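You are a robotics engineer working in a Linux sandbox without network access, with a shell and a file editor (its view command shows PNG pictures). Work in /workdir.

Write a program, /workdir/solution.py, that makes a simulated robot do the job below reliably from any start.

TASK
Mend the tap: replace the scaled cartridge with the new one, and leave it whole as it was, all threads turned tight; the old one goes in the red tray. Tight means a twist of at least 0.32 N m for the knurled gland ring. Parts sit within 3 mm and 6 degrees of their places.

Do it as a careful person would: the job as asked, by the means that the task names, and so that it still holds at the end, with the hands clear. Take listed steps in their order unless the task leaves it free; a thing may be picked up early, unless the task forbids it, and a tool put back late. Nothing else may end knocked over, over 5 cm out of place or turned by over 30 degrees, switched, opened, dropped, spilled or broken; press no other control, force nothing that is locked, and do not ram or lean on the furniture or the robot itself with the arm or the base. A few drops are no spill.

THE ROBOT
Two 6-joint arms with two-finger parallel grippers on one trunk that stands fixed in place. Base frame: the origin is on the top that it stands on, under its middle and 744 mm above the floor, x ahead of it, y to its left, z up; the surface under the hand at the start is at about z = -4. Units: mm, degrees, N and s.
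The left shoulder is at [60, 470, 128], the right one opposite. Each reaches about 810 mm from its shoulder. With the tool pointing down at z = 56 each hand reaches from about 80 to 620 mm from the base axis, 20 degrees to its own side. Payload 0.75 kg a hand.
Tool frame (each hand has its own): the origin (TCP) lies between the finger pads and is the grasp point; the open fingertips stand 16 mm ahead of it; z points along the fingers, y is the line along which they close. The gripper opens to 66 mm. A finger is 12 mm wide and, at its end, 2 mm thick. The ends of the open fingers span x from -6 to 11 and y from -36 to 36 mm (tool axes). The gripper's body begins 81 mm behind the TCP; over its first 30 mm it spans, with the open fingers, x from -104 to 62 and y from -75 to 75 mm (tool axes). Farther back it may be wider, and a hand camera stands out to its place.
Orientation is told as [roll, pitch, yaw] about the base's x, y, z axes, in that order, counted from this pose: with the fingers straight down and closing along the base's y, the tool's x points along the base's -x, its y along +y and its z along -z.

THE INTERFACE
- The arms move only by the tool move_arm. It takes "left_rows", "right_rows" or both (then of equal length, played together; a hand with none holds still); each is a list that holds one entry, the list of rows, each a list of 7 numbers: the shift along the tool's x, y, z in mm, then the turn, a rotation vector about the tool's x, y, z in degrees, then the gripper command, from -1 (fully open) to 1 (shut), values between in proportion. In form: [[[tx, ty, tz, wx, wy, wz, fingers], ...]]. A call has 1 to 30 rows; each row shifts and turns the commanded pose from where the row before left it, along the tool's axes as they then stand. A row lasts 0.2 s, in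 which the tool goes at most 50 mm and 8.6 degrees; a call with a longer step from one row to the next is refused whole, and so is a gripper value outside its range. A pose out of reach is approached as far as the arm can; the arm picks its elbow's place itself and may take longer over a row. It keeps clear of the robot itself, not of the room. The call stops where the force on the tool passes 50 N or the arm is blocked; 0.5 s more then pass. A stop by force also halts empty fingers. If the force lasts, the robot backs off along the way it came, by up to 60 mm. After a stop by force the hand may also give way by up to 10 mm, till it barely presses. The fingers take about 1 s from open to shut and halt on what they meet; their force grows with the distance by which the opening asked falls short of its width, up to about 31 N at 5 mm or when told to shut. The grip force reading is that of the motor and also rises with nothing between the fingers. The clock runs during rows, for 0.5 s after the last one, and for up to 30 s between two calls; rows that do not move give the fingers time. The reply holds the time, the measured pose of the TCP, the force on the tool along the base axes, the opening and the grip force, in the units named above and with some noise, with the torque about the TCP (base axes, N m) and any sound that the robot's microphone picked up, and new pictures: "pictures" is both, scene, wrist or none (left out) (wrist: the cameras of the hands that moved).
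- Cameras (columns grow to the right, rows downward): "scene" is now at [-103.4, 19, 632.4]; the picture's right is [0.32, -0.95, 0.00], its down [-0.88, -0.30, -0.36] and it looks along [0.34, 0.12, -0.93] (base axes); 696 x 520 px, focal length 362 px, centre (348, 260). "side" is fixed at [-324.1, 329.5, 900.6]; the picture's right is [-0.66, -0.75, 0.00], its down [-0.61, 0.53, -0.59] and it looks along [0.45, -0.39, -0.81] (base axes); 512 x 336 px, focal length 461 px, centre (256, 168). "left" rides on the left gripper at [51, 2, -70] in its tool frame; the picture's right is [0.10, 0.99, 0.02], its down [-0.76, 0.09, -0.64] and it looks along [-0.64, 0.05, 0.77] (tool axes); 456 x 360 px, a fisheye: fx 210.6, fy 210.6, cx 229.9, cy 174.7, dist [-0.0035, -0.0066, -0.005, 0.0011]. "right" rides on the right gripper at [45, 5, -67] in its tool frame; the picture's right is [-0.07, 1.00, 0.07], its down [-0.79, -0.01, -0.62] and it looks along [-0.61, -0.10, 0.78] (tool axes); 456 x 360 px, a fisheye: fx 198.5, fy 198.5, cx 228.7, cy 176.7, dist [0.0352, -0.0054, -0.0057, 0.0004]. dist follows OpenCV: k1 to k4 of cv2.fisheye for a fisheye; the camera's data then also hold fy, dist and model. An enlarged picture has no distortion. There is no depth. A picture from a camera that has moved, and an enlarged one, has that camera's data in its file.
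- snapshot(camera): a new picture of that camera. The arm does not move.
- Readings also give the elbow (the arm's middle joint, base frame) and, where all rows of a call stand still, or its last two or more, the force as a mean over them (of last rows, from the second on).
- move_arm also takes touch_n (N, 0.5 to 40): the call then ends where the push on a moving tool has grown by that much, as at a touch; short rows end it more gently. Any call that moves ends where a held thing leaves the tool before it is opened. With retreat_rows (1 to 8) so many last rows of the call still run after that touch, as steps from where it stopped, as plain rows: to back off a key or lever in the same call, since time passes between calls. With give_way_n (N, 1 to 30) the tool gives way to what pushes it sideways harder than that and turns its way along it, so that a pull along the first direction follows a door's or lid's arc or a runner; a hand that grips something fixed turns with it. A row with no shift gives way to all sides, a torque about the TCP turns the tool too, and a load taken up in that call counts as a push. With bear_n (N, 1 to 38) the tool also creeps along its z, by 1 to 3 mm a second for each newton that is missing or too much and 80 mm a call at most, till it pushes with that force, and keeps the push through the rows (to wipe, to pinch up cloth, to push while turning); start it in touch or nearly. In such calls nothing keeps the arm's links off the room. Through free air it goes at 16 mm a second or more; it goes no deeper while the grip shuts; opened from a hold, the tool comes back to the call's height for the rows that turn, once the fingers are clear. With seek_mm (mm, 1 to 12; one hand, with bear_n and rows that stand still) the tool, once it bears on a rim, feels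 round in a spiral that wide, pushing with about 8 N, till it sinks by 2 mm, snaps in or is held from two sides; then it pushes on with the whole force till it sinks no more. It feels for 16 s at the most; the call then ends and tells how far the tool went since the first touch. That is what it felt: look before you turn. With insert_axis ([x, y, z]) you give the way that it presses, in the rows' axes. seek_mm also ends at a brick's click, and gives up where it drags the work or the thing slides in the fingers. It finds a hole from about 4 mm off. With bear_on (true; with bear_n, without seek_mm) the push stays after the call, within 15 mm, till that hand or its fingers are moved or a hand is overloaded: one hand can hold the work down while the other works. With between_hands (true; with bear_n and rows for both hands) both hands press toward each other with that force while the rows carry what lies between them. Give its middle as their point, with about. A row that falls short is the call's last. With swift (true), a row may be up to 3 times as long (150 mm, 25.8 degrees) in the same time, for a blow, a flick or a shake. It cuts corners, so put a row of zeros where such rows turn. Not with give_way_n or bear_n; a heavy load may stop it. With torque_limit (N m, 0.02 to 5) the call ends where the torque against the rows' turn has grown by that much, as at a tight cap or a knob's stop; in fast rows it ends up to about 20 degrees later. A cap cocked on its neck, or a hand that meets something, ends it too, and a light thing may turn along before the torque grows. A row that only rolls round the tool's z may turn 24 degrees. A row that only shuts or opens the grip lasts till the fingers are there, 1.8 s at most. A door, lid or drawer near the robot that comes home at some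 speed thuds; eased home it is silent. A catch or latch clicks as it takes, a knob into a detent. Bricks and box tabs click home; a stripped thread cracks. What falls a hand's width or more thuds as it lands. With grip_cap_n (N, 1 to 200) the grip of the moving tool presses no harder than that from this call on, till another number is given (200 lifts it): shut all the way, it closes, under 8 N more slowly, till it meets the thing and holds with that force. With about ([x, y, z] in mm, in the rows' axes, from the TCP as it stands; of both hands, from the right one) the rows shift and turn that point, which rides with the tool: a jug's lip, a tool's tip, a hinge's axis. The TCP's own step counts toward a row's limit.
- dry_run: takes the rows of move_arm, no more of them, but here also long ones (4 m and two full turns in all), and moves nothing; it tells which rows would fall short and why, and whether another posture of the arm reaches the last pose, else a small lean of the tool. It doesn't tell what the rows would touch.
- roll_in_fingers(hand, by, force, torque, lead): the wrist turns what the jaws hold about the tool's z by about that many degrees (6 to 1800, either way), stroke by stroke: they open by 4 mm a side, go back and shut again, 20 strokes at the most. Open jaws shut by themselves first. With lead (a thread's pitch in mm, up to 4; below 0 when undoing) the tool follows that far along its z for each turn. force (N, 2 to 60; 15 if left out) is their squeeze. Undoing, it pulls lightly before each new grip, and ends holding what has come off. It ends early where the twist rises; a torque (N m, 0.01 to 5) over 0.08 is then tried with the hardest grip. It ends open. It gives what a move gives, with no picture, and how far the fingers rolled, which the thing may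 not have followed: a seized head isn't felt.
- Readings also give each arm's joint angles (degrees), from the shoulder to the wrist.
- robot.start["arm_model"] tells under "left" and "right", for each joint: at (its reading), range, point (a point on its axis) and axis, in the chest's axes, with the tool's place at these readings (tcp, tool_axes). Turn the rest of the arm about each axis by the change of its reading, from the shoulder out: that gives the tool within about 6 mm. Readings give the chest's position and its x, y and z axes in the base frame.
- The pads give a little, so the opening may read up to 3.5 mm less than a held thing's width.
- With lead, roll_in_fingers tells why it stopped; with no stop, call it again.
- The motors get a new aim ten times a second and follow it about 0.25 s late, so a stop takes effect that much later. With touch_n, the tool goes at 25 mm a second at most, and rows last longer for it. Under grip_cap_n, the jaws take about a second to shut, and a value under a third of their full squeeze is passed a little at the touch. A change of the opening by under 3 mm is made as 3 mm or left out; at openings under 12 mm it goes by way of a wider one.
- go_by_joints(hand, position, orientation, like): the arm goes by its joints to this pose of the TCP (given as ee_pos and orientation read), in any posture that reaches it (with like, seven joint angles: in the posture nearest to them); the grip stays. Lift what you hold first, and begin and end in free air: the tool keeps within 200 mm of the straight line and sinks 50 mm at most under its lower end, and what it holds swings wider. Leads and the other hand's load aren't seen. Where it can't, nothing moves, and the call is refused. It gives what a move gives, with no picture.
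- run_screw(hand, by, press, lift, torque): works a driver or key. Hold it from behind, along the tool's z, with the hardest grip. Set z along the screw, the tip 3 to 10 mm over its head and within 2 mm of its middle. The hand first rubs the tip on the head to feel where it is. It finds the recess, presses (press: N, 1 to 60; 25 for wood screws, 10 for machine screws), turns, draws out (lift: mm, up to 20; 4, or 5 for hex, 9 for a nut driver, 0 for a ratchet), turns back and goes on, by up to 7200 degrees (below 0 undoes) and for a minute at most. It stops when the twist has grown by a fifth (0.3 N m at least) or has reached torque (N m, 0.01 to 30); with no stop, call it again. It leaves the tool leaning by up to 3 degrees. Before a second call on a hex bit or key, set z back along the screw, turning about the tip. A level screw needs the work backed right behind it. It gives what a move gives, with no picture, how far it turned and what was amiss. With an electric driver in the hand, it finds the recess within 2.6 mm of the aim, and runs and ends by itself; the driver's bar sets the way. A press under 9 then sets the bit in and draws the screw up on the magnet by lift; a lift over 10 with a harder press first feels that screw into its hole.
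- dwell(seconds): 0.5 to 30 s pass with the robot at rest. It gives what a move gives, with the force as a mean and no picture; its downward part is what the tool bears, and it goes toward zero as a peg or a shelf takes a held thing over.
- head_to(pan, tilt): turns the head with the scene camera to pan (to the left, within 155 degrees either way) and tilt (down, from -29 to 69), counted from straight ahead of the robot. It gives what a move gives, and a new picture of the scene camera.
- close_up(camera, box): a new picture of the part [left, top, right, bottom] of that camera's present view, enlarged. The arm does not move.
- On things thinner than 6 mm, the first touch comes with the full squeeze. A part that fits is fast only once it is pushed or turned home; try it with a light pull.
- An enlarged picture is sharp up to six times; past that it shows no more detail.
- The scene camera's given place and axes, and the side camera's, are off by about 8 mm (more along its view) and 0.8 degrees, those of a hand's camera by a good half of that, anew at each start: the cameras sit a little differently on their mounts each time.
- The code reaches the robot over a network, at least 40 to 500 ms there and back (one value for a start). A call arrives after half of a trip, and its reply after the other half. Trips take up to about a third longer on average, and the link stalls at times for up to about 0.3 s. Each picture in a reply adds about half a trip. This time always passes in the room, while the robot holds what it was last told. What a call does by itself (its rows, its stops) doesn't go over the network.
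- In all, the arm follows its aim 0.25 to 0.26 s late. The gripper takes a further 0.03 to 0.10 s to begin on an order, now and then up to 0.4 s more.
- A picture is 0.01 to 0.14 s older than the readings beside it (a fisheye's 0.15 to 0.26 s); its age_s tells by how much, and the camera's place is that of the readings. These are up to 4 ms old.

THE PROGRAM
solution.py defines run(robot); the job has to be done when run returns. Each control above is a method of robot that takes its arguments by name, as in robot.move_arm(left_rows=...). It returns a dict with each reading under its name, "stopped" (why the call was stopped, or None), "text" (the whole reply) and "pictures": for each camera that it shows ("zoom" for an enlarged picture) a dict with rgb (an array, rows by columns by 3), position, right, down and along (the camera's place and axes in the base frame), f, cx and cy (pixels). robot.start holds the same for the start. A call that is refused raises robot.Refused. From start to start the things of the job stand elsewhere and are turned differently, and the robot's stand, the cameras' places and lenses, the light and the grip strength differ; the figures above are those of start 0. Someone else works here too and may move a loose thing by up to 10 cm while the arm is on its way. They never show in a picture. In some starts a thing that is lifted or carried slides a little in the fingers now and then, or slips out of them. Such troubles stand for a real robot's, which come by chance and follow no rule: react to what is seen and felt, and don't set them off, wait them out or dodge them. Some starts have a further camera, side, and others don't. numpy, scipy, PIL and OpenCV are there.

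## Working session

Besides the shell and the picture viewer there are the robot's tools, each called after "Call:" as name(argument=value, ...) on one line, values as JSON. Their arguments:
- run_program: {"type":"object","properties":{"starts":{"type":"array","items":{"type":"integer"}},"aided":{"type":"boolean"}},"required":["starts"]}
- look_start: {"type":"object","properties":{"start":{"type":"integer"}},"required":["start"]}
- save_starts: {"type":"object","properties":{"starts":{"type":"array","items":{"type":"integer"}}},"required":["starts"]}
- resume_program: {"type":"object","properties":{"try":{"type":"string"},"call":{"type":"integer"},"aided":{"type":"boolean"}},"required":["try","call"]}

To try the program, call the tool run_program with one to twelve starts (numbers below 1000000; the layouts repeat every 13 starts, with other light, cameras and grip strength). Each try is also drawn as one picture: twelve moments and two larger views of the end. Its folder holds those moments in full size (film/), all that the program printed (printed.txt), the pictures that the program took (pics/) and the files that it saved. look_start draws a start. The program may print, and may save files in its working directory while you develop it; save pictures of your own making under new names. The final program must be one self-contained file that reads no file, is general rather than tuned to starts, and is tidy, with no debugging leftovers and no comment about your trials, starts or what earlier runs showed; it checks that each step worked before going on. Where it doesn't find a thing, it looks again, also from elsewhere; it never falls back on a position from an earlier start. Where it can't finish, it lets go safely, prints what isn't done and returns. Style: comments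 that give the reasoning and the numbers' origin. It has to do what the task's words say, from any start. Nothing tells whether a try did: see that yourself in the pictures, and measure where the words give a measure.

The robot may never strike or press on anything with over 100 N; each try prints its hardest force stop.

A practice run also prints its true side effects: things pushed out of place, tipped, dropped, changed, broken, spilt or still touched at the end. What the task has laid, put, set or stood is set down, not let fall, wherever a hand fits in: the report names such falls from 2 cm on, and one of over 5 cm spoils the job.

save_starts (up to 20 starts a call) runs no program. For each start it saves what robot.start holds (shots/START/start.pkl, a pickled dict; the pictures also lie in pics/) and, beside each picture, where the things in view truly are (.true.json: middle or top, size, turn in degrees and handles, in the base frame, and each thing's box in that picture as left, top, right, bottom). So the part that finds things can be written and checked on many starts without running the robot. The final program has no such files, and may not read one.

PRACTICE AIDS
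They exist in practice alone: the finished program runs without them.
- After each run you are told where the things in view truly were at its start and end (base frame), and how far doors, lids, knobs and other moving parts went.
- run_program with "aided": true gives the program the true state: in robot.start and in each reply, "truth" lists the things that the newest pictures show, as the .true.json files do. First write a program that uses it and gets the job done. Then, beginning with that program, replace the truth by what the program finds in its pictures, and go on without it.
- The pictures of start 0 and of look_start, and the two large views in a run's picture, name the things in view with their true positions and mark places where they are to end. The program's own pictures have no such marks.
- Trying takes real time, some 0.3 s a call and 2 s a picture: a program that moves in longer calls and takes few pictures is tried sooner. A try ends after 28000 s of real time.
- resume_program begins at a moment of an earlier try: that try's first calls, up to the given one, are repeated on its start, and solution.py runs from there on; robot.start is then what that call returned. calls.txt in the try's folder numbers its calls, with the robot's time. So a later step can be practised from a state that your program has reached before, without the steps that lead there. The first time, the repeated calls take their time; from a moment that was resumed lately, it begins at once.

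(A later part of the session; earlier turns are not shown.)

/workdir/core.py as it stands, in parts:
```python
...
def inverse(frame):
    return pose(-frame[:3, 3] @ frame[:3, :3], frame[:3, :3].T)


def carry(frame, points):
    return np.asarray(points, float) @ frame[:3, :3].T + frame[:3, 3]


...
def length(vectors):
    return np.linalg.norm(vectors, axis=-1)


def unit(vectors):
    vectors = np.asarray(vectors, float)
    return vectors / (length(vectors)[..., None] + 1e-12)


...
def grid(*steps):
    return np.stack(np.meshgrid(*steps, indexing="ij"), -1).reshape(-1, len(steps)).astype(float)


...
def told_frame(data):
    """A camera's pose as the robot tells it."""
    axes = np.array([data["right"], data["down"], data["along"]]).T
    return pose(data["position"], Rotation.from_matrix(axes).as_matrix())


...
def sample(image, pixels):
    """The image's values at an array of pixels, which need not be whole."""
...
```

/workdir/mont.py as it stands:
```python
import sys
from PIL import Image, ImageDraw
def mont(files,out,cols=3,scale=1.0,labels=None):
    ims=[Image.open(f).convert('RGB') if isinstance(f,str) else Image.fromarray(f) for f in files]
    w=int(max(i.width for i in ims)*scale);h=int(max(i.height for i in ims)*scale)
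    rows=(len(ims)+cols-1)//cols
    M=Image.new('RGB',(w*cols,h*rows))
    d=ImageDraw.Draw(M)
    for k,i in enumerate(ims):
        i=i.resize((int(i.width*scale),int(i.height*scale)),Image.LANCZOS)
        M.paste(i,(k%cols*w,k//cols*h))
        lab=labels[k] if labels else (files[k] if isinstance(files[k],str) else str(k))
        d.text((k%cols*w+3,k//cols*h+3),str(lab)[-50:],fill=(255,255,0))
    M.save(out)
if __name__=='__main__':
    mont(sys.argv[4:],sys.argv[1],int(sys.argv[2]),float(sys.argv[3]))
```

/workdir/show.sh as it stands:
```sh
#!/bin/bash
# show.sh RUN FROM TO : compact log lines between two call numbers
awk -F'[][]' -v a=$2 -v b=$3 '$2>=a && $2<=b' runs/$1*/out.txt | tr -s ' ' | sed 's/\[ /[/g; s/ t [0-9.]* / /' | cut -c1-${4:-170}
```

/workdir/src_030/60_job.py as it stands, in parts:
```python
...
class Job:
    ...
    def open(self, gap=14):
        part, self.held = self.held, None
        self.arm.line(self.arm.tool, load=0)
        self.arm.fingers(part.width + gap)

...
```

```bash
cd /workdir && sed -n 1,300p src/60_hands.py
```

```text
# ---------------------------------------------------------------- seeing and handling parts

TRAVEL = 185.0  # the TCP's height over the table at which whatever it holds clears the tap
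ROLLS = sorted(range(-160, 161, 10), key=abs)  # of the wrist, in order of preference
LEANS = (0, 10, -10, 20, -20, 30)
TRAY_FLOOR = 4.0  # its thickness
PLAY = 22.0  # by how much the fingers are wider than a part as they come down round it
GRASP = [0.9, 1.8, 1.3]  # how far the tool may be off as the fingers shut; they centre it along y
FITS = 0.45  # of a model's edges, 0.55 to 0.95 fit the part itself, and under 0.4 other things
# How far a fit may shift and turn a part, in its own axes.
STANDING = [3, 3, 0.5, 0.2, 0.2, 0.01]
LYING = [0.5, 3, 3, 6, 0.2, 0.01]
ON_FACET = [0.5, 3, 3, 6, 3, 0.01]  # the knob has flats, and lies at 84 to 90 degrees
IN_TAP = [0.1, 0.1, 1, 0.1, 0.1, 0.01]
SLID = [0.3, 0.2, 1, 0.01, 0.01, 0.01]
TILTED = [0.3, 0.2, 1, 0.3, 1, 0.01]


def grip_on(part, lean, yaw=0):
    """The pose in the tool's frame of the ground under a part that is taken as planned.

    The pads' middle lies 2.5 mm off the wrist's axis. The ring has to be on
    that axis to be turned. The tips go 11 mm past a lying cartridge's stem,
    which is 18 mm over the table.
    """
    aside = 0 if "ring" in part.name else 2.5
    past = 11 if part.lies else PAD
    return pose([aside, 0, TIP - past]) @ inverse(tool_down((part.attitude @ part.pivot)[:3, 3], yaw, lean))


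class Hands:
    """Both arms, of which one works at a time while the other rests."""

    def __init__(self, robot):
        self.arms = {side: Arm(robot, side) for side in ("left", "right")}
        self.survey = Survey(robot, self.arms)
        self.arm = self.arms["right"]
        self.parts, self.tray = (), None
        self.snags = []  # where fingers have come down on something
        self.held = self.grip = None  # the part in the working hand, and its pose there

    # Places

    def seat(self, part):
        return self.survey.tap[:3, 3] + UP * part.seat

    def height(self):
        """How far the held part is over its seat."""
        return (self.arm.tool @ self.grip)[2, 3] - self.seat(self.held)[2]

    def at_tap(self, frame):
        return length(frame[:2, 3] - self.survey.tap[:2, 3]) < 20

    def on_block(self, place):
        x, y, _ = self.survey.from_tap(pose(place))[:3, 3]
        return BLOCK_X[0] < x < BLOCK_X[1] and BLOCK_Y[0] < y < BLOCK_Y[1]

    def in_tray(self, place):
        return self.tray is not None and length(place - self.tray) < 65  # half its width

    def nearest_arm(self, place):
        return min(self.arms.values(), key=lambda arm: length(place - arm.shoulder))

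    def other_arm(self, arm):
        return self.arms["left" if arm.side == "right" else "right"]

    # Seeing

    def hand_in(self, picture, with_load=False):
        """The mask of the working hand's fingers in a picture of its own camera."""
        solids = finger_solids(self.arm.width)
        if with_load:
            solids += [carry(self.grip, solid) for solid in self.held.solids()]
        mask = picture.covered([carry(self.arm.tool, solid) for solid in solids])
        return cv2.dilate(mask, np.ones((13, 13), np.uint8))

    def fit(self, part, guesses, shifts, camera=None):
        """Looks at a part; gives its true pose and the share of its edges that fit.

        Each guess is a frame, which may be off by one of `shifts`, and the freedom to refine it.
        """
        reach = part.radius + 4
        box = grid([-reach, reach], [-reach, reach], [-4, part.height + 4])
        room = [carry(frame, box) + shift for frame, _ in guesses for shift in grid(*zip(shifts.min(0), shifts.max(0)))]
        picture = self.survey.close_up(camera or self.arm.side, np.vstack(room))
        hidden = self.hand_in(picture) * (camera != "scene")

        def edges(seen):
            points, tangents = part.edges(picture, part.pivot @ seen, hidden)
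            points = points - part.pivot[:3, 3]
            on_tap = carry(inverse(self.survey.tap) @ picture.frame @ inverse(seen), points) / self.survey.scale
            free = (length(on_tap[:, :2]) > RIM[0]) | (on_tap[:, 2] > RIM[1] + 6)  # the thread's edges mislead
            return points[free], tangents[free]

        fits = [(0.0, guesses[0][0], 0.0)]
        for frame, freedom in guesses:
            seen = inverse(frame @ part.pivot) @ picture.frame
            seen = shift_onto(picture, picture.rgb, edges(seen), seen, shifts @ frame[:3, :3], 4)
            seen, _, share = fit_edges(picture, picture.rgb, edges, seen, freedom, (10, 7, 5))
            shape = picture.covered(part.solids(), part.pivot @ seen)
            if not share or (shape > hidden).sum() < shape.sum() / 3 or part.is_twin(picture, shape > hidden):
                continue
            if part.is_reversed(picture, part.pivot @ seen):
                continue
            sharpness = sharpness_along(picture, edges(seen), seen)
            if abs(frame[2, 2]) < 0.5 and not part.is_cartridge and min(share, sharpness) < 0.55:
                continue  # any straight line fits nearly half of a ring that is on its edge
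            # The first guess is the likeliest, and clutter can favour a wrong one by 0.08.
            merit = sharpness + 0.08 * (frame is guesses[0][0])
            fits.append((merit, picture.frame @ inverse(part.pivot @ seen), share))
            if share > 0.75:
                break
        return max(fits, key=lambda fit: fit[0])[1:]

    def see_loose(self, part, slack, camera=None, frames=None):
        """Finds a part on the table or the block, up to `slack` mm from its frame or from one of `frames`."""
        steps, frames = np.linspace(-slack, slack, 31), frames or [part.frame]
        lying = ON_FACET if part.colour == BLUE else LYING
        guesses = [(frame, STANDING if abs(frame[2, 2]) > 0.5 else lying) for frame in frames]
        shifts = grid(steps, steps, [0])
        seen, share = self.fit(part, guesses, shifts, camera)
        if part.face and FITS / 2 < share < FITS and frames[0][2, 2] > 0.5:
            seen, share = self.fit(part.face, guesses[:1], shifts, camera)
        if share < FITS:
            raise Trouble(f"{part.name} is not where it was")
        # Its height and tilt are known better than they are seen.
        part.frame = max(frames, key=lambda frame: frame[:3, 2] @ seen[:3, 2])
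        if part.lies:
            part.frame = pose(axes=turn(UP * (bearing(seen[:3, 2]) - bearing(part.frame[:3, 2])))) @ part.frame
        part.frame = pose(((seen - part.frame) @ part.pivot)[:3, 3] * [1, 1, 0]) @ part.frame

    def see_in_tap(self, part):
        """How far a part is over its seat; 0 if it is not made out, for the fingers to try."""
        steps = np.arange(-1, 1.1, 0.5)
        frame, share = self.fit(part, [(pose(self.seat(part)), IN_TAP)], grid(steps, steps, np.arange(-1, 24)))
        return frame[2, 3] - self.seat(part)[2] if share > FITS else 0

    def still_held(self):
        """The pads give, so that the opening reads about 1 mm less than the part's width."""
        return abs(self.arm.width + 1 - self.held.width) < 3

    def see_held(self):
        """Finds how the held part sits in the fingers, since it may have slid."""
        if not self.still_held():
            raise Trouble(f"{self.held.name} has left the fingers")
        frame = self.arm.tool @ self.grip
        # One that was upside down is seen along its axis, so that no tilt shows.
        tilts = sorted(range(-16, 17, 4), key=abs) if self.held.stands or self.held.lies else ()
        guesses = [(frame, SLID)] + [(self.held.tilted(frame, tilt), TILTED) for tilt in tilts]
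        shifts = grid(np.arange(-5, 5.1, 0.5), [0], np.arange(-4, 14, 0.5)) @ self.arm.tool[:3, :3].T
        frame, share = self.fit(self.held, guesses, shifts)
        if share > 0.5:
            self.grip = inverse(self.arm.tool) @ frame

    def table_view(self):
        """A picture of the table from the head, with both arms out of the way."""
        self.rest(self.arm)
        return self.survey.close_up("scene", grid([-120, 340], [-430, 430], [self.survey.table]))

    def lookouts(self):
        """Cameras and their pictures of the table: the head, then each hand over its half and behind the mast."""
        yield "scene", self.table_view()
        for arm in (self.arm, self.other_arm(self.arm)):
            self.use(arm)
            arm.fingers(OPENING)
            side = np.sign(arm.shoulder[1])
            for x, yaw, xs, ys in ((110, 80, [-80, 300], [-40, 400]), (-10, 115, [-140, 40], [-40, 180])):
                arm.go_to(tool_down([x, side * 180, 260], -side * yaw, 10))
                yield arm.side, self.survey.close_up(arm.side, grid(xs, side * np.array(ys), [self.survey.table]))

    def likely_places(self, part, picture):
        """The ground under each patch of a picture that has the part's colour and size, but for the tap's."""
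        block, middle_height = BLOCK_TOP * self.survey.scale, min(part.height - 3, 20)
        tap = picture.covered([self.survey.on_tap(solid) for solid in (PILLAR, SPOUT)])
        _, _, stats, middles = cv2.connectedComponentsWithStats(part.patches(picture) & ~tap)
        for middle, area in zip(middles[1:], stats[1:, cv2.CC_STAT_AREA]):
            high, low = (picture.on_level(middle, self.survey.table + z + middle_height) - UP * middle_height
                         for z in (block, 0))
            place = high if self.on_block(high) else low + UP * TRAY_FLOOR * self.in_tray(low)
            radius = np.sqrt(area / np.pi) * carry(inverse(picture.frame), place)[2] / picture.f
            if 0.25 < radius / part.radius < 1.8 and place[0] < 340 and abs(place[1]) < 420:
                yield place

    def find(self, part):
        """Whether a part is on the table, on the block or in the tray. Looks first where it was left."""
        last = (self.survey.tap if part.frame is None else part.ground)[:3, 3]
        for camera, picture in self.lookouts():
            places = [place for place in (last, *self.likely_places(part, picture)) if not self.at_tap(pose(place))]
            for place in sorted(places, key=lambda place: length(place - last))[:8]:
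                with contextlib.suppress(Trouble):
                    self.see_loose(part, 15, camera, part.rests_at(place))
                    if not self.at_tap(part.frame):  # the pillar's foot looks much like the ring
                        part.top_is_free = not self.is_crowded(carry(part.frame, [UP * part.height]), part)
                        return True
        part.frame = None
        return False

    def free_spots(self, arms, reach):
        """Places on the bare table within `reach` of these arms' shoulders, the roomiest first."""
        picture = self.table_view()
        xs, ys = np.arange(-120, 320, 2), np.arange(-400, 400, 2)
        cells = grid(xs, ys, [self.survey.table])
        pixels = picture.pixels(cells).reshape(len(xs), len(ys), 2)
        # Soft shadows stay under this steepness; the edges of things pass it.
        steepness = ndimage.gaussian_gradient_magnitude(np.log(sample(picture.rgb, pixels).mean(2) + 0.05), 1)
        grey = sample(picture.grey().astype(np.uint8), pixels) > 0
        bare = (steepness < 0.035) & grey & picture.shows(pixels)
        room = 2 * ndimage.distance_transform_edt(np.pad(bare, 1))[1:-1, 1:-1].ravel()
        # Beside tall things the whole hand needs room: the head's mast on the
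        # origin, and the leaflet, whose edges are the colourless ones ahead of the tap.
        ahead = np.maximum(cells[:, 0] - self.survey.tap[0, 3], 0)
        from_leaflet = 2 * ndimage.distance_transform_edt(bare | ndimage.binary_dilation(~grey, iterations=10)).ravel()
        from_tap = length(cells - self.survey.tap[:3, 3])
        from_shoulders = np.array([length((cells - arm.shoulder)[:, :2]) for arm in arms])
        leeway = np.min([room, from_leaflet - 0.35 * ahead, length(cells) - 85], axis=0)
        scores = np.minimum(leeway, 65) - 0.03 * from_tap - 0.25 * ahead
        cramped = (room < 42) | (from_tap < 125) | (from_shoulders.min(0) < 190)
        scores[cramped | (from_shoulders.max(0) > reach)] = -np.inf
        spots = []
        while scores.max() > -np.inf and len(spots) < 12:
            spots.append(cells[scores.argmax()])
            scores[length(cells - spots[-1]) < 30] = -np.inf
        return spots

    def parking(self, arm):
        """Free places near an arm; first those where it need not lean, even if the part ends 10 mm nearer."""
        def must_lean(spot):
            heading = bearing(spot - arm.shoulder)
            return arm.posture_for(tool_down(spot + circle(-10, TRAVEL, [heading])[0], heading)) is None

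        return sorted(self.free_spots([arm], 400), key=must_lean)

    def see_tray(self):
        """Finds the middle of the red tray's floor; gives whether something is in the tray."""
        self.rest(self.arm)
        level = self.survey.table + 18  # about half way up its walls
        for pan in (0, 40, -40):
            picture = self.survey.overview(pan)
            red = picture.coloured(RED)
            outlines, _ = cv2.findContours(red.astype(np.uint8), cv2.RETR_EXTERNAL, cv2.CHAIN_APPROX_SIMPLE)
            hulls = [cv2.convexHull(outline) for outline in outlines if cv2.contourArea(outline) > 1200]
            # It shows about 125 by 155 mm large; furniture may be reddish too.
            sizes = [cv2.minAreaRect(np.float32(picture.on_level(hull[:, 0], level)[:, :2]))[1] for hull in hulls]
            hulls = [hull for hull, size in zip(hulls, sizes) if 85 < min(size) and max(size) < 210]
            if hulls:
                break
        else:
            raise Trouble("the red tray is nowhere to be seen")
        tray = cv2.fillConvexPoly(np.zeros(red.shape, np.uint8), max(hulls, key=cv2.contourArea), 1)
        middle = picture.on_level(np.argwhere(tray)[:, ::-1], level).mean(0)
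        self.tray = np.array([*middle[:2], self.survey.table + TRAY_FLOOR])
        if pan:
            self.survey.overview(0)
        # A cartridge covers 200 pixels or more.
        return (ndimage.binary_erosion(tray, iterations=3) & (picture.saturation < 0.35)).sum() > 60

    def check_ground(self, place):
        """Makes sure that the ground under the held part is as it was when the hand set out."""
        disc = place + np.vstack([circle(radius, 0, np.arange(0, 360, 5)) for radius in (0, 12, 24, 36)])
        picture = self.survey.close_up(self.arm.side, place + circle(60, 0))
        pixels = picture.pixels(disc)
        free = picture.shows(pixels) & (sample(self.hand_in(picture, True), pixels) == 0)
        # With no table in the picture to balance it on, the tray's hue may be off.
        ground = picture.saturation > 0.4 if self.in_tray(place) else picture.grey()
        if (free & (sample(ground.astype(np.uint8), pixels) == 0)).sum() > 0.12 * len(disc):
            raise Trouble(f"the place for {self.held.name} has changed")

    # Moving

    def use(self, arm):
        if arm is not self.arm:
            self.rest(self.arm)
        self.arm = arm

    def overhead(self, tool):
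        """The pose at travelling height over this one; beside the mast, if that hangs over it."""
        x, y, _ = tool[:3, 3]
        if x < 0 and abs(y) < 90:
            y = 90 * np.sign(self.arm.shoulder[1])
        return pose([x, y, self.survey.table + TRAVEL], tool[:3, :3])

    def rise(self):
        if self.arm.tool[2, 3] < self.survey.table + TRAVEL - 12:
            self.arm.line(self.overhead(self.arm.tool), 12)

    def rest(self, arm):
        """Parks an arm high and ahead of its shoulder, where it hides nothing."""
        side = np.sign(arm.shoulder[1])
        goal = tool_down([276, side * 391, 330], -side * 20)
        if length(goal[:3, 3] - arm.tool[:3, 3]) > 30:
            self.rise()
            arm.go_to(goal)
        arm.by_joints(arm.command, arm.motors)  # a stop leaves the commanded pose uncertain by some degrees

    def clears_tap(self, tool, part, room):
        """Whether the hand keeps that far off the pillar and the spout, and its fingers, open for a part, 4 mm."""
        # The tap is empty while a cartridge lies about.
        top = (RIM if part.lies and part.is_cartridge else KNOB_EDGE)[1]
        pieces = [(HAND, room)]
        if not self.at_tap(tool):
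```

```bash
cd /workdir && sed -n 301,560p src/60_hands.py; cat dev.py; cat x22.py
```

```text
            fingers = [np.linspace(*ends, 20) for solid in finger_solids(min(part.width + PLAY, OPENING))
                       for ends in itertools.combinations(solid, 2)]
            pieces.append((np.vstack(fingers), 4))
        for points, least in pieces:
            x, y, z = carry(inverse(self.survey.tap) @ tool, points).T / self.survey.scale
            from_pillar = np.maximum(np.hypot(x, y) - 23, z - top)
            from_spout = np.max([abs(x - 50) - 50, abs(y) - 12, z - 89], axis=0)
            if min(from_pillar.min(), from_spout.min()) < least:
                return False
        return True

    def is_crowded(self, points, part):
        """Whether another part or a snag is near one of these points; 15 mm leave room for a finger."""
        things = [(snag, 0) for snag in self.snags]
        things += [(other.ground[:3, 3], other.radius) for other in self.parts
                   if other is not part and other.frame is not None and not self.at_tap(other.frame)]
        return any(length((points - middle)[:, :2]).min() < radius + 15 for middle, radius in things)

    def overreach(self, tool):
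        """Ranks a pose by how many centimetres the hand reaches beyond the block.

        The leaflet stands there, between the arms and leaning back, so that
        of two poses far beyond the block the one farther out is better.
        """
        x, y, z = carry(tool, HAND).T
        beyond = max(((x - 0.4 * (z - self.survey.table)).max() - self.survey.tap[0, 3] - BLOCK_Y[1]) // 10, 1)
        return beyond, -abs(y.mean()) * (beyond > 6)

    def way_over(self, part, places, grips, rolls=ROLLS):
        """The first place and grip with which the working hand can have a part at rest, or None.

        Gives the frame of the ground under the part, the grip and the route to travelling height over it.
        """
        def rank(tool):
            # At the height of the block's edge the fingers are 15 mm thick.
            on_edge = any(map(self.on_block, fingertips(tool, part.width + PLAY + 30))) > self.on_block(tool[:3, 3])
            return self.is_crowded(fingertips(tool, part.width + PLAY), part), on_edge, self.overreach(tool)

        arm = self.arm
        for place, room, grip in ((place, *rest) for place in places for rest in itertools.product((15, 5), grips)):
            tools = [pose(place, turn(UP * (bearing(place - arm.shoulder) - roll))) @ inverse(grip) for roll in rolls]
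            for tool in sorted(tools, key=rank):
                top = self.overhead(tool)
                middle, bottom = (raised(tool, (top - tool)[2, 3] * share) for share in (0.5, -0.05))
                descent = [top, *steps_to(top, middle, 50, 1), *steps_to(middle, bottom, 27, 1)]
                if self.clears_tap(tool, part, room) and room_at_mast(descent) >= room:
                    postures = [arm.posture_for(stage) for stage in descent]
                    route = all(posture is not None for posture in postures) and arm.clear_route(*postures, room=room)
                    if route:
                        return tool @ grip, grip, route
        return None

    def holds_on(self, part, leans):
        """The place, grips and rolls with which a loose part might be taken."""
        ground = part.ground
        if not part.lies:
            return [ground[:3, 3]], [grip_on(part, lean) for lean in leans], ROLLS
        # It is round, so the hand may also lean sideways, and face either way along it.
        sideways = [part.toppled @ pose(axes=turn(UP * angle)) @ inverse(part.toppled) for angle in (0, 15, -15)]
        grips = [grip_on(part, *way) @ side for side in sideways for lean in leans for way in ((lean, 180), (-lean, 0))]
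        grips.sort(key=lambda grip: self.overreach(ground @ inverse(grip)))
        return [ground[:3, 3]], grips, [bearing(ground[:3, 3] - self.arm.shoulder) - bearing(ground[:3, 0])]

    def can_take(self, arm, part, leans):
        self.use(arm)
        return self.way_over(part, *self.holds_on(part, leans)) is not None

    def go_over(self, part, places, grips, rolls=ROLLS):
        way = self.way_over(part, places, grips, rolls)
        if way is None:
            raise Trouble(f"the {self.arm.side} hand finds no way for {part.name}")
        frame, grip, route = way
        self.arm.swing(route)
        return frame, grip

    # Handling

    def close_on(self, part, grip):
        """Shuts the fingers on a part, allowing for how far the hand has come to rest off its aim."""
        self.arm.fingers(0)
        off = carry(inverse(self.arm.tool @ grip), part.frame[:3, 3])
        self.held, self.grip = part, grip @ pose(off * [1, 0, 1])
        if not self.still_held():
            raise Trouble(f"the fingers missed {part.name}")

    def let_go(self, gap=14):
        """Takes the strain off the arm, lest it spring, and opens the fingers."""
        part, self.held = self.held, None
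        self.arm.line(self.arm.tool, load=0)
        self.arm.fingers(max(part.width, self.arm.width) + gap)

    def grasp_in_tap(self, part, rolls=ROLLS):
        """Takes hold of a part in the tap; gives the tool's pose for the part at its seat."""
        arm = self.nearest_arm(self.seat(part))
        self.use(arm)
        arm.fingers(OPENING)
        frame, grip = self.go_over(part, [self.seat(part)], [grip_on(part, 0)], rolls)
        self.survey.sight(arm.side)
        frame[:3, 3] = self.seat(part)
        if part.is_cartridge:  # little of it shows, so the fingertips feel for its flange
            arm.fingers(part.width + 8)
            arm.come_down(raised(frame, 25) @ inverse(grip), [1.5, 1.5, 7])
            height = arm.push(raised(frame, -1) @ inverse(grip), 6, 2.5)
        else:
            height = self.see_in_tap(part)
        part.frame = raised(frame, max(height, 0))
        arm.come_down(part.frame @ inverse(grip), GRASP)
        self.close_on(part, grip)
        return frame @ inverse(self.grip)

    def tips_at(self, part, height):
        """The upright tool's pose over a part in the tap, with the fingertips that high over the table."""
        return pose(self.survey.tap[:3, 3] + UP * (height - part.hold), part.frame[:3, :3]) @ inverse(grip_on(part, 0))

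    def press_flange(self, most):
        """Eases the grip on a cartridge and presses on its flange; gives how far that is over its seat."""
        goal = self.tips_at(self.held, FLANGE * self.survey.scale + 1)  # the tips touch 1 mm ahead of their outline
        self.let_go(3)
        height = self.arm.push(goal, most, 2.5)
        self.arm.line(self.arm.tool, load=0)
        return height

    def feel_in(self, seated, height, slack):
        """Lowers the held part lightly to `height` over its seat; wiggles it if it stops over `slack` short."""
        for way in (None, *seated[:3, :2].T):
            if way is not None:
                self.arm.rock(way * 6)
            if self.height() < height or self.arm.push(raised(seated, height), 6) < slack:
                return
        if self.height() > height + 7:
            raise Trouble(f"{self.held.name} does not find its way in")

    def lift_off(self, seated, height):
        """Draws the held part straight up till it is `height` over its seat, and then clear."""
        if self.height() < height and self.arm.push(raised(seated, height), 30, 2.5) > 3:
            raise Trouble(f"{self.held.name} does not come off")
        self.rise()
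        self.see_held()

    def pick_up(self, part, leans):
        """Takes a loose part, looking at it anew on the way down."""
        arm = self.arm
        arm.fingers(part.width + PLAY)
        part.frame, grip = (frame @ part.attitude for frame in self.go_over(part, *self.holds_on(part, leans)))
        for height, slack in ((80 - part.hold * (not part.lies), 12), (32, 5)):
            arm.line(raised(part.frame @ inverse(grip), height), 15)
            self.see_loose(part, slack)
        if part.lies:
            arm.fingers(part.width + 8)  # it may have rolled against something
        try:
            arm.come_down(part.frame @ inverse(grip), GRASP)
        except Trouble:
            self.snags += list(fingertips(arm.tool, arm.width))
            raise
        self.see_loose(part, 4)
        self.close_on(part, grip)
        arm.line(raised(arm.tool, 12), 4)
        self.see_held()
        self.rise()

    def set_down(self, places, rolls=ROLLS):
        """Stands the held part at the first of these places that the hand can get to.

        Held across, a cartridge is laid. Ring and knob are too low for the hand
        to lean over 30 degrees, or 50 when they are on edge; so they are propped
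        on a rim and tip the rest of the way.
        """
        arm, part = self.arm, self.held
        slant = np.degrees(np.arctan2(self.grip[2, 0], -self.grip[2, 2]))  # of the fingers to its axis
        attitude = at_rest = part.toppled if part.is_cartridge and slant > 60 else np.eye(4)
        if part.mouth and abs(slant) > 155:
            attitude = at_rest = part.upturned
        elif part.mouth and slant > 120:
            attitude, at_rest = part.propped(slant - 50), part.propped(90)
        elif part.mouth and slant > 35:
            attitude = part.propped(slant - 30)
        ground, grip = self.go_over(part, places, [self.grip @ inverse(attitude)], rolls)
        if not self.on_block(ground[:3, 3]):
            self.check_ground(ground[:3, 3])
        arm.line(raised(ground @ inverse(grip), 20), 15)
        self.see_held()
        goal = ground @ attitude @ inverse(self.grip)
        arm.line(raised(goal, 5), 5)
        if arm.push(raised(goal, -7 - part.hold), 5) < 0.5:
            raise Trouble(f"there is nothing under {part.name}")
        part.frame = ground @ at_rest
        self.let_go()
        self.rise()

    def stand_up(self, part):
        """Stands up a part if it has toppled; one that is upside down is first put on its edge.

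        The hand takes it leaning 32 degrees one way and sets it down leaning
        up to 50 the other way, from behind, where there is nothing; thus its
        body stays 30 mm over the table both times. Where there is no room to
        lean, the part is first laid elsewhere.
        """
        for _ in range(4):
            if part.stands:
                return
            if not self.held:
                near = self.nearest_arm(part.frame[:3, 3])
                leans = (32, 0, 20, -20) if part.top_is_free else (0, -20)
                self.use(near if self.can_take(near, part, leans) else self.other_arm(near))
                if not part.is_cartridge:  # from afar, the ring's top is easily taken for its foot
                    self.go_over(part, *self.holds_on(part, leans))
                    self.see_loose(part, 12, frames=part.rests_at(part.ground[:3, 3]))
                self.pick_up(part, leans)
            from_behind = -np.sign(self.arm.shoulder[1]) * np.array([90, 70, 110])
            self.set_down(self.parking(self.arm), from_behind)
            if not self.find(part):
                break
        raise Trouble(f"{part.name} has toppled")

    def meeting_places(self):
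        """Where both hands reach: that is little more than the middle line, where the block usually is."""
        for side in (-38, 38):
            spots = self.survey.on_tap(grid(range(60, 101, 10), [side], [BLOCK_TOP]))
            yield from sorted(spots[abs(spots[:, 1]) < 70], key=lambda spot: abs(spot[1]))
        yield from self.free_spots(self.arms.values(), 530)

    def fetch(self, part, arm):
        """Gets a loose or held part into that hand; the other one passes it on if need be."""
        if not self.held:
            if not self.can_take(arm, part, LEANS):
                self.stand_up(part)
                self.use(self.other_arm(arm))
            self.pick_up(part, LEANS)
        if self.arm is not arm:
            self.set_down(self.meeting_places())
            self.use(arm)
            self.pick_up(part, LEANS)

    def offer(self, height, rolls=ROLLS):
        """Brings the held part onto the tap's axis, `height` over its seat; gives the tool's pose at the seat."""
        frame, _ = self.go_over(self.held, [self.seat(self.held)], [self.grip], rolls)
        self.survey.sight(self.arm.side)
        self.see_held()
        frame[:3, 3] = self.seat(self.held)
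        self.held.frame, over = frame, raised(frame, height * self.survey.scale)
        self.arm.line(raised(over @ inverse(self.grip), 7), 8)
        self.see_held()
        self.arm.settle(over @ inverse(self.grip), [0.6, 0.6, 2])
        return frame @ inverse(self.grip)




# ---- DEV ONLY
import pickle, time, traceback, io, zlib, base64
LOG = []
OUT = []
SV = []
JOB = []
BASE = globals().get('BASE', 0)
np.set_printoptions(precision=2, suppress=True, linewidth=200)
def say(*a):
    OUT.append(f"[{len(LOG)-1}] " + " ".join(str(round(float(x), 2)) if isinstance(x, (float, np.floating)) else str(x) for x in a))
def truth():
    for e in LOG[::-1]:
        if e['r'].get('truth'):
            return {t['name']: t for t in e['r']['truth'][::-1]}
    return {}
def saytruth():
    if truth(): say('TRUTH', *[f"{n.split()[0]}:{t.get('centre') or t.get('top')} y{t['yaw']:.0f} t{t.get('tilt')}".replace('.0','') for n, t in truth().items() if n not in ('leaflet','red tray')])
class P(pickle.Pickler):
    def persistent_id(s, o):
        if isinstance(o, Spy): return 'robot'
        if isinstance(o, np.ndarray) and o.size > 50000: return ('a', o.shape)
        if isinstance(o, type) and globals().get(o.__name__) is o and o.__module__ == Spy.__module__: return ('c', o.__name__)
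def freeze():
    b = io.BytesIO(); P(b).dump(JOB[0] if JOB else SV[0]); return zlib.compress(b.getvalue())
def thaw(robot):
    class U(pickle.Unpickler):
        def persistent_load(s, p):
            return robot if p == 'robot' else np.zeros(p[1], np.uint8) if p[0] == 'a' else globals()[p[1]]
    o = U(io.BytesIO(zlib.decompress(base64.b64decode(STATE)))).load()
    if isinstance(o, Survey): SV.append(o)
    else: JOB.append(o); SV.append(o.survey)
    return o
def mark(name=''):
    if SV: LOG[-1]['state'] = freeze()
    if name: say('=====', name); LOG[-1]['step'] = name
class Spy:
    def __init__(s, robot):
        s._r = robot; s.start = robot.start; s.Refused = robot.Refused
        LOG.extend([dict(n='none', k={}, r={'pictures': {}})] * BASE)
        LOG.append(dict(n='start', k={}, r=robot.start))
    def __getattr__(s, n):
        def f(**k):
            try: r = getattr(s._r, n)(**k)
            except s.Refused as e:
                say('REFUSED', n, e); raise
            LOG.append(dict(n=n, k=k, r=r))
            return r
        return f
_note = Arm.note
def note(s, reply):
    _note(s, reply)
    T = s.tool; e = Rotation.from_matrix(T[:3, :3] @ FINGERS_DOWN).as_euler('xyz', degrees=True)
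    ex = [l for l in reply['text'].split('\n') if not l.startswith(('left_', 'right_', 'chest', 'head', 'clock', 'left joints', 'right joints', 'stops so far'))]
    say('   ', s.side[0], 't', reply['clock'], T[:3, 3].round(1), e.round(1), 'F', s.force, 'Tz', s.torque[2], 'w', s.width, reply[s.side + '_grasp_force'], *ex)
Arm.note = note
_send = Arm.send
def send(s, *a, **k):
    o = _send(s, *a, **k)
    if not JOB: mark()
    return o
Arm.send = send
_pinit = Picture.__init__
def pinit(s, data, frame):
    _pinit(s, data, frame); s.index = len(LOG) - 1
    if LOG:
        LOG[-1]['frame'] = frame
        if SV: LOG[-1].update(tap=SV[0].tap, scale=SV[0].scale, tools={k: a.tool for k, a in SV[0].arms.items()}, widths={k: a.width for k, a in SV[0].arms.items()}, told={k: a.told_mount for k, a in SV[0].arms.items()})
Picture.__init__ = pinit
_sinit = Survey.__init__
def sinit(s, *a):
    _sinit(s, *a); SV.append(s)
Survey.__init__ = sinit
_fe = fit_edges
def fit_edges(picture, image, edges_from, frame, *a, **k):
    o = _fe(picture, image, edges_from, frame, *a, **k)
    d = o[0] @ inverse(frame); who = traceback.extract_stack()[-2].name
    at = [0, 0, 100] if who == 'sight_tap' else [0, 0, 0]
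    if who.startswith('sight'): say('   fit', who, 'share', o[2], 'moved', carry(d, at) - at, turn_vector(d))
    LOG[picture.index].setdefault('draw', []).append((picture.pixels(edges_from(o[0])[0], o[0]), o[2]))
    return o
_jf = Hands.fit
def jfit(s, part, guesses, shifts, camera=None):
    frames = [g[0] for g in guesses]; spreads = None if guesses[0][1] in (STANDING, LYING, ON_FACET) else guesses[0][1]
    o = _jf(s, part, guesses, shifts, camera); frame = max(frames, key=lambda f: f[:3, 2] @ o[0][:3, 2]) if not spreads else frames[0]
    d = inverse(frame) @ o[0]; key = {'the old cartridge': 'scaled', 'the new cartridge': 'new'}.get(part.name, part.name.split()[-1])
    t = [t for t in LOG[-1]['r'].get('truth') or [] if key in t['name']]
    say('   SEE', traceback.extract_stack()[-2].name[4:], key, 'share', o[1], 'moved', d[:3, 3], turn_vector(d)[:2], 'centre', carry(o[0], UP * part.height / 2).round(1), 'tilt %.1f' % np.degrees(np.arccos(min(1, o[0][2, 2]))), *[(t['centre'], t['tilt']) for t in t])
    LOG[-1]['see'] = (part.name, frame, o[0], o[1], list(spreads or STANDING), s.arm.side)
    return o
Hands.fit = jfit
_fi = Hands.feel_in
def fi(s, *a):
    n = len(LOG)
    try: _fi(s, *a)
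    finally: say('FEEL', s.held.name, s.height(), len(LOG) - n)
Hands.feel_in = fi
_succeeds = succeeds
def succeeds(robot, job, step):
    names = [s.__name__ for _, s in STEPS] + ['withdraw']
    if names.index(step.__name__) < names.index(globals().get('STEP') or names[0]): return True
    def wrapped_step(job):
        mark(step.__name__)
        try: step(job)
        except Trouble as e:
            say('TROUBLE', e, [f.name for f in traceback.extract_tb(e.__traceback__)][1:5]); print(len(LOG) - 1, step.__name__, end=' '); raise
        finally: saytruth()
    return _succeeds(robot, job, wrapped_step)
_jinit = Hands.__init__
def jinit(s, robot):
    if 'STATE' in globals():
        s.__dict__.update(thaw(robot).__dict__); JOB.clear()
        if hasattr(s, 'knob'):
            for k, p in zip(('knob', 'ring', 'old', 'new'), parts_at(s.survey.scale)):
                o = getattr(s, k); p.frame = o.frame; setattr(s, k, p)
                if s.held is o: s.held = p
        s.parts = (s.knob, s.ring, s.old, s.new) if hasattr(s, 'knob') else ()
        for a in s.arms.values(): a.__dict__.setdefault('last_sound', '')
        s.__dict__.setdefault('snags', []); s.__dict__.setdefault('tray', None)
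        if 'patch' in globals(): patch(s, robot)
    else: _jinit(s, robot)
    JOB.append(s)
Hands.__init__ = jinit
TRIES = globals().get('DEVTRIES', 6)
_run = run
def run(robot):
    t0 = time.process_time()
    try: _run(Spy(robot))
    except Exception:
        say(traceback.format_exc()); print(traceback.format_exc().strip().split('\n')[-1][-150:], [l for l in OUT if '=====' in l][-1:])
    finally:
        if SV: say('survey', SV[0].tap[:3, 3], SV[0].scale * 100, *np.split(SV[0].unknowns, [5, 11, 17, 23, 29])[1:])
        say('cpu', time.process_time() - t0)
        open('out.txt', 'w').write('\n'.join(OUT) + '\n'); pickle.dump(LOG, open('log.pkl', 'wb'))
_ir = Part.is_reversed
def ir(s, picture, frame):
    o = _ir(s, picture, frame)
    facing, angles = unit(frame[:3, 3])[2], np.arange(0, 360, 4)
    if s.mouth and abs(facing) > 0.7 and len(LOG[-1].setdefault('mouth', [])) < 2:
        rim = circle(s.mouth, s.height * (facing > 0), angles)
        v = sample(picture.coloured(s.colour).astype(np.uint8), picture.pixels(rim, frame)).mean() if s.colour else sharpness_along(picture, (rim, circle(1, 0, angles + 90)), frame)
        LOG[-1]['mouth'].append((s.name, facing, v)); say('   mouth facing', facing, 'sharp', v, o)
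    return o
Part.is_reversed = ir

DEVTRIES = 5
def put(s, attitude, rolls):
    arm, part = s.arm, s.held
    ground, grip = s.go_over(part, s.parking(arm), [s.grip @ inverse(attitude)], rolls)
    goal = ground @ attitude @ inverse(s.grip)
    arm.line(raised(goal, 20), 15); arm.line(raised(goal, 5), 5)
    arm.push(raised(goal, -9), 5)
    part.frame = ground @ attitude
    s.let_go(); s.rise()
    return ground
def overturn(s, part):
    s.use(s.nearest_arm(s.seat(part)))
    s.find(part); s.pick_up(part, [32])
    behind = -np.sign(s.arm.shoulder[1]) * np.array([90, 70, 110])
    part.frame = put(s, part.propped(-82), behind) @ part.propped(-90)
    s.find(part); mark('on edge')
    s.go_over(part, *s.holds_on(part, [0]))
    s.see_loose(part, 12, frames=part.rests_at(part.ground[:3, 3]))
    s.pick_up(part, [-20, 0])
    slant = np.degrees(np.arctan2(s.grip[2, 0], -s.grip[2, 2]))
    part.frame = put(s, part.propped(slant + 30), ROLLS) @ part.upturned
    s.rest(s.arm)

DONE = set()
def with_overturn(step, key):
    def f(job):
        if key not in DONE:
            DONE.add(key)
            try: overturn(job, getattr(job, key))
            except Trouble as e:
                print('(overturn:', e, ')'); job.recover()
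            mark(step.__name__)
        step(job)
    f.__name__ = step.__name__
    return f
STEPS[5] = (STEPS[5][0], with_overturn(Job.screw_ring, 'ring'))
STEPS[6] = (STEPS[6][0], with_overturn(Job.push_knob, 'knob'))
```

```bash
cd /workdir && ./show.sh 086_start3008 0 32 170 | head -70; cat casts.py; cat p2.py; python3 p2.py 4 0.5 086_3008:1-29
```

```text
[0] l [326. 140.6 274.6] [0.5 0.5 0.1] F [-0.2 -0.5 0.1] Tz 0.01 w 66.0 0.2
[0] r [314.4 -162.9 274. ] [-0.5 0.6 0.1] F [0.1 -0.3 1.2] Tz 0.02 w 66.0 0.1
[0] ===== look_round
[2] l [268.8 395.1 334.1] [-0.5 -1.4 -20.4] F [2.8 -2.5 3.7] Tz 0.0 w 66.0 0.1
[3] l [268.9 394.5 332.8] [-0.1 -1. -20. ] F [-5.8 3.2 -7.1] Tz -0.06 w 66.0 0.1
[5] r [270.9 -394.8 334.3] [0.2 -1.2 20. ] F [9. 4.5 10.4] Tz -0.06 w 66.0 0.1
[6] r [270.8 -394.4 334.2] [0.1 -1.2 20.1] F [5.4 0.3 7.7] Tz 0.07 w 66.0 0.2
[8] fit sight_tap share 1.0 moved [0.86 0.16 -0.82] [0.14 0.21 -0.34]
[9] r [270.8 -394.4 334.2] [0.1 -1.1 20.1] F [5.5 0.7 8.8] Tz 0.07 w 66.0 0.0
[10] fit sight_fingers share 1.0 moved [0.1 -0.16 -0.29] [-0.42 0.07 0.5 ]
[12] l [114. 45.3 213.6] [0.3 -19.4 -82.7] F [0. 2.9 3.2] Tz -0.04 w 66.0 0.0
[13] fit sight_tap share 0.99 moved [0.14 3.01 12.27] [1.39 5.17 -3.22]
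[15] l [100. 87.9 194.1] [-0.4 0.1 -152.4] F [-0.1 1.8 2.1] Tz 0.01 w 66.0 0.0
[16] fit sight_tap share 0.97 moved [0.26 -0.58 -0.13] [-0.01 0.11 0. ]
[18] l [270.1 391.9 333. ] [0.2 -0.7 -20. ] F [-7.4 0.9 -8.4] Tz 0.05 w 66.0 0.1
[19] l [270.4 393. 333. ] [0.2 -0.7 -19.9] F [-4.2 -0.6 -2.1] Tz 0.08 w 66.0 0.1
[20] fit sight_fingers share 0.96 moved [0.5 0.6 -0.12] [-0.06 0.02 0.09]
[22] r [112.7 -20.4 219.9] [-0.4 0.3 23.7] F [-3.6 -18.5 -5.9] Tz 0.04 w 66.0 0.1
[23] fit sight_tap share 0.09 moved [-2.32 1.43 -7.51] [2.95 -8.02 -3.32]
[25] r [113.5 -20.5 173.7] [0.7 0.5 153.1] F [2.4 20.4 4. ] Tz -0.05 w 66.0 0.3
[26] fit sight_tap share 0.26 moved [27.65 7.99 -39.78] [-16.63 -11.38 4.49]
[28] r [112.8 -20.5 170.9] [-0.5 0.4 22.9] F [1.4 9. -1.4] Tz 0.05 w 66.0 0.0
[29] fit sight_tap share 0.09 moved [-9.62 3.3 5.62] [2.12 -6.58 -2.63]
[29] TROUBLE the right hand's camera does not make out the tap and the fingers ['look_round']
[29] TRUTH blue:[121, -21, 122] y-99 t0 knurled:[121, -21, 90] y-5 t0 new:[36, -243, 24] y-102 t0
[30] r [113.2 -20.4 182.3] [-0.8 0.4 22.9] F [-0.9 -6.9 -8. ] Tz 0.01 w 66.0 0.0
[30] ===== look_round
[31] l [270.4 393.1 333. ] [0.2 -0.7 -19.9] F [-3.5 -0.5 -3.2] Tz 0.08 w 66.0 0.0
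import glob,pickle,sys,numpy as np
from core import *
from multiprocessing import Pool
np.set_printoptions(precision=2,suppress=True,linewidth=200)
def one(d):
    try: L=pickle.load(open(d,'rb'))
    except Exception: return []
    out={}
    for i,e in enumerate(L[:32]):
        if e['n']=='close_up' and 'frame' in e and 'tap' in e:
            z=e['r']['pictures']['zoom'];pic=Picture(z,e['frame'])
            g=grid(np.arange(-110,180,4),np.arange(-110,111,4),[0]);g=g[(abs(g[:,1])>85)|(g[:,0]<-90)]
            px=pic.pixels(carry(e['tap'],g));px=px[pic.shows(px)]
            if len(px)>500:
                c=sample(z['rgb'].astype(np.float32),px);c=c[c.max(1)>65]
                if len(c)>300: out.setdefault(e['k']['camera'],[]).append(np.median(c/c[:,1:2].clip(1),0))
    return [(int(d.split('start')[1].split('/')[0]),k,np.median(v,0),np.ptp(v,axis=0).max(),d) for k,v in out.items()]
if __name__=='__main__':
    ds={d.split('start')[1]:d for d in sorted(glob.glob('runs/0[3-9]*/log.pkl'))[::-1]}
    R=sum(Pool(4).map(one,list(ds.values())),[])
    pickle.dump(R,open('tmp/casts.pkl','wb'))
    for cams in (['scene'],['left','right']):
        r=[x for x in R if x[1] in cams];v=np.array([x[2] for x in r]);print(cams,len(v),'mean',v.mean(0),'sd',v.std(0),'min',v.min(0),'max',v.max(0),'ptp',np.percentile([x[3] for x in r],[50,90]))
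        r.sort(key=lambda x:x[2].min()/x[2].max())
        for x in r[:8]: print('  ',x[0],x[1],x[2],round(float(x[2].min()/x[2].max()),2))
import sys,pickle,cv2,glob
from mont import mont
ims=[];lab=[];cache={}
for a in sys.argv[3:]:
    run,idx=a.split(':')
    d=sorted(glob.glob('runs/'+run.replace('_','_start')))[0]
    L=cache.setdefault(d,None) or pickle.load(open(d+'/log.pkl','rb')); cache[d]=L
    for q in idx.split(','):
      for i in range(int(q.split('-')[0]),int(q.split('-')[-1])+1):
        if i<len(L):
            for c,p in L[i]['r']['pictures'].items():
                im=p['rgb'].copy()
                D=L[i].get('draw',[])
                for px,sh in sorted(D,key=lambda d:d[1])[-1:] if len(D)>2 else D:
                    for x,y in px:
                        if abs(x)+abs(y)<5000: cv2.circle(im,(int(x*8),int(y*8)),8,(0,255,0) if sh>.6 else (255,0,0),-1,cv2.LINE_AA,3)
                if im.shape[1]==696: im=cv2.resize(im,(480,360),interpolation=cv2.INTER_AREA)
                ims.append(im);lab.append(f"{run.split('_')[1]}:{i} {L[i]['k'].get('camera',c)}")
mont(ims,'tmp/a.png',int(sys.argv[1]),float(sys.argv[2]),lab)
```

View /workdir/tmp/a.png

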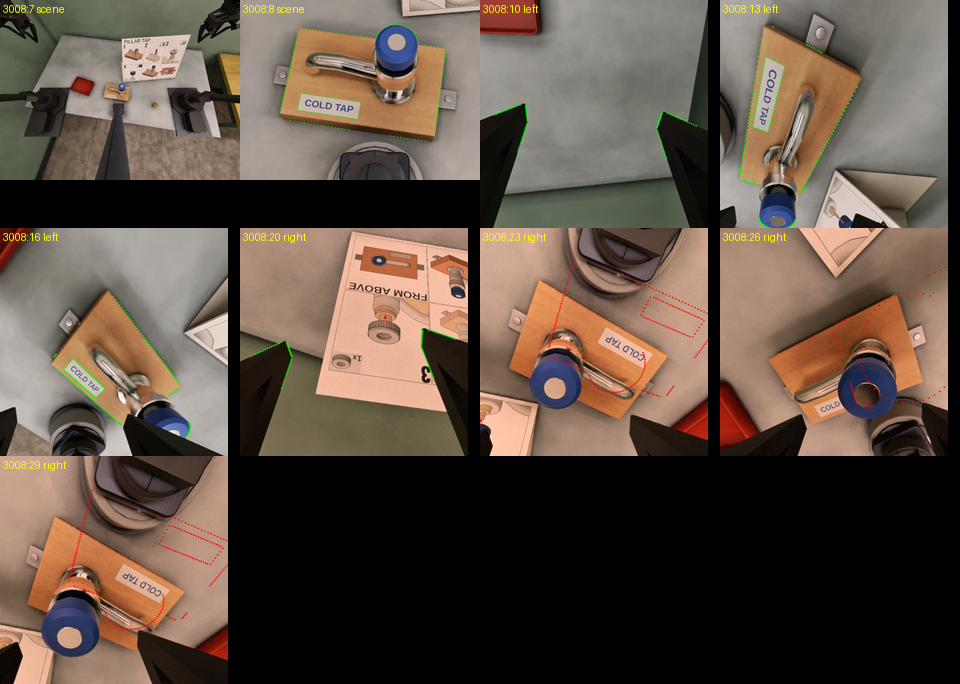

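```bash
cd /workdir && cat > casts2.py <<'E'
import pickle,numpy as np
from core import *
from multiprocessing import Pool
np.set_printoptions(precision=2,suppress=True,linewidth=200)
R=pickle.load(open('tmp/casts.pkl','rb'))
def one(d):
    L=pickle.load(open(d,'rb'));out=[]
    for x in R:
        if x[4]!=d: continue
        z=L[0]['r']['pictures'].get(x[1])
        if z is None: continue
        g=grid(np.arange(0,301,10),np.arange(-350,351,10),[-4])
        s=carry(inverse(told_frame(z)),g);flat=s[:,:2]/np.maximum(s[:,2:],1)
        ok=(abs(flat)<1.3).all(1)
        if x[1]!='scene': flat=unit(flat)*np.arctan(length(flat))[:,None]
        px=flat*z['f']+[z['cx'],z['cy']];ok&=((px>3)&(px<np.array(z['rgb'].shape[1::-1])-4)).all(1)
        c=sample(z['rgb'].astype(np.float32),px[ok]);c=c[c.max(1)>65]+1
        e=np.median(c/c[:,1:2],0);r=x[2]/e
        out.append((r.min()/r.max(),x[0],x[1],len(c),e,x[2],L[0]['r'].get(x[1]+'_ee_pos')))
    return out
if __name__=='__main__':
    O=sum(Pool(4).map(one,sorted({x[4] for x in R})),[])
    O.sort(key=lambda o:o[0]);print(len(O),np.percentile([o[0] for o in O],[1,5,50]),min(o[3] for o in O))
    for o in O[:10]: print(*o)
    p=np.array([o[6] for o in O if o[6] is not None]);print(p.min(0),p.max(0))
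E
time python3 casts2.py
```

```text
517 [0.85 0.88 0.95] 9
0.8264684 20417 left 476 [0.99 1.   0.84] [1.03 1.   1.01] [299.9, 470.3, 325.4]
0.84196717 227 right 574 [0.96 1.   1.02] [0.99 1.   0.89] [251.0, -367.3, 272.3]
0.8467671 2009 left 141 [0.93 1.   0.99] [1.05 1.   0.95] [395.9, 470.8, 278.2]
0.8490013 210 left 457 [0.89 1.   0.92] [1.04 1.   1.02] [300.0, 470.0, 311.2]
0.8518553 176 right 344 [0.94 1.   1.01] [1.02 1.   0.93] [316.9, -465.7, 283.5]
0.8528189 228 right 565 [1.   1.   1.05] [0.87 1.   0.89] [281.0, -383.6, 366.0]
0.8539674 184 right 493 [1.04 1.   0.98] [0.88 1.   0.9 ] [282.9, -416.0, 274.0]
0.8540157 163 right 153 [1.01 1.   0.93] [0.93 1.   1.01] [342.8, -402.0, 283.1]
0.85536164 3011 left 187 [1.03 1.   0.96] [0.94 1.   0.82] [396.9, 470.8, 297.8]
0.86335784 143 right 597 [0.96 1.   0.9 ] [0.87 1.   0.95] [301.8, -186.3, 281.4]
[ 233.5 -491.5  268.8] [397.1 492.3 382.9]
real	0m5.272s
user	0m4.822s
sys	0m3.824s
```

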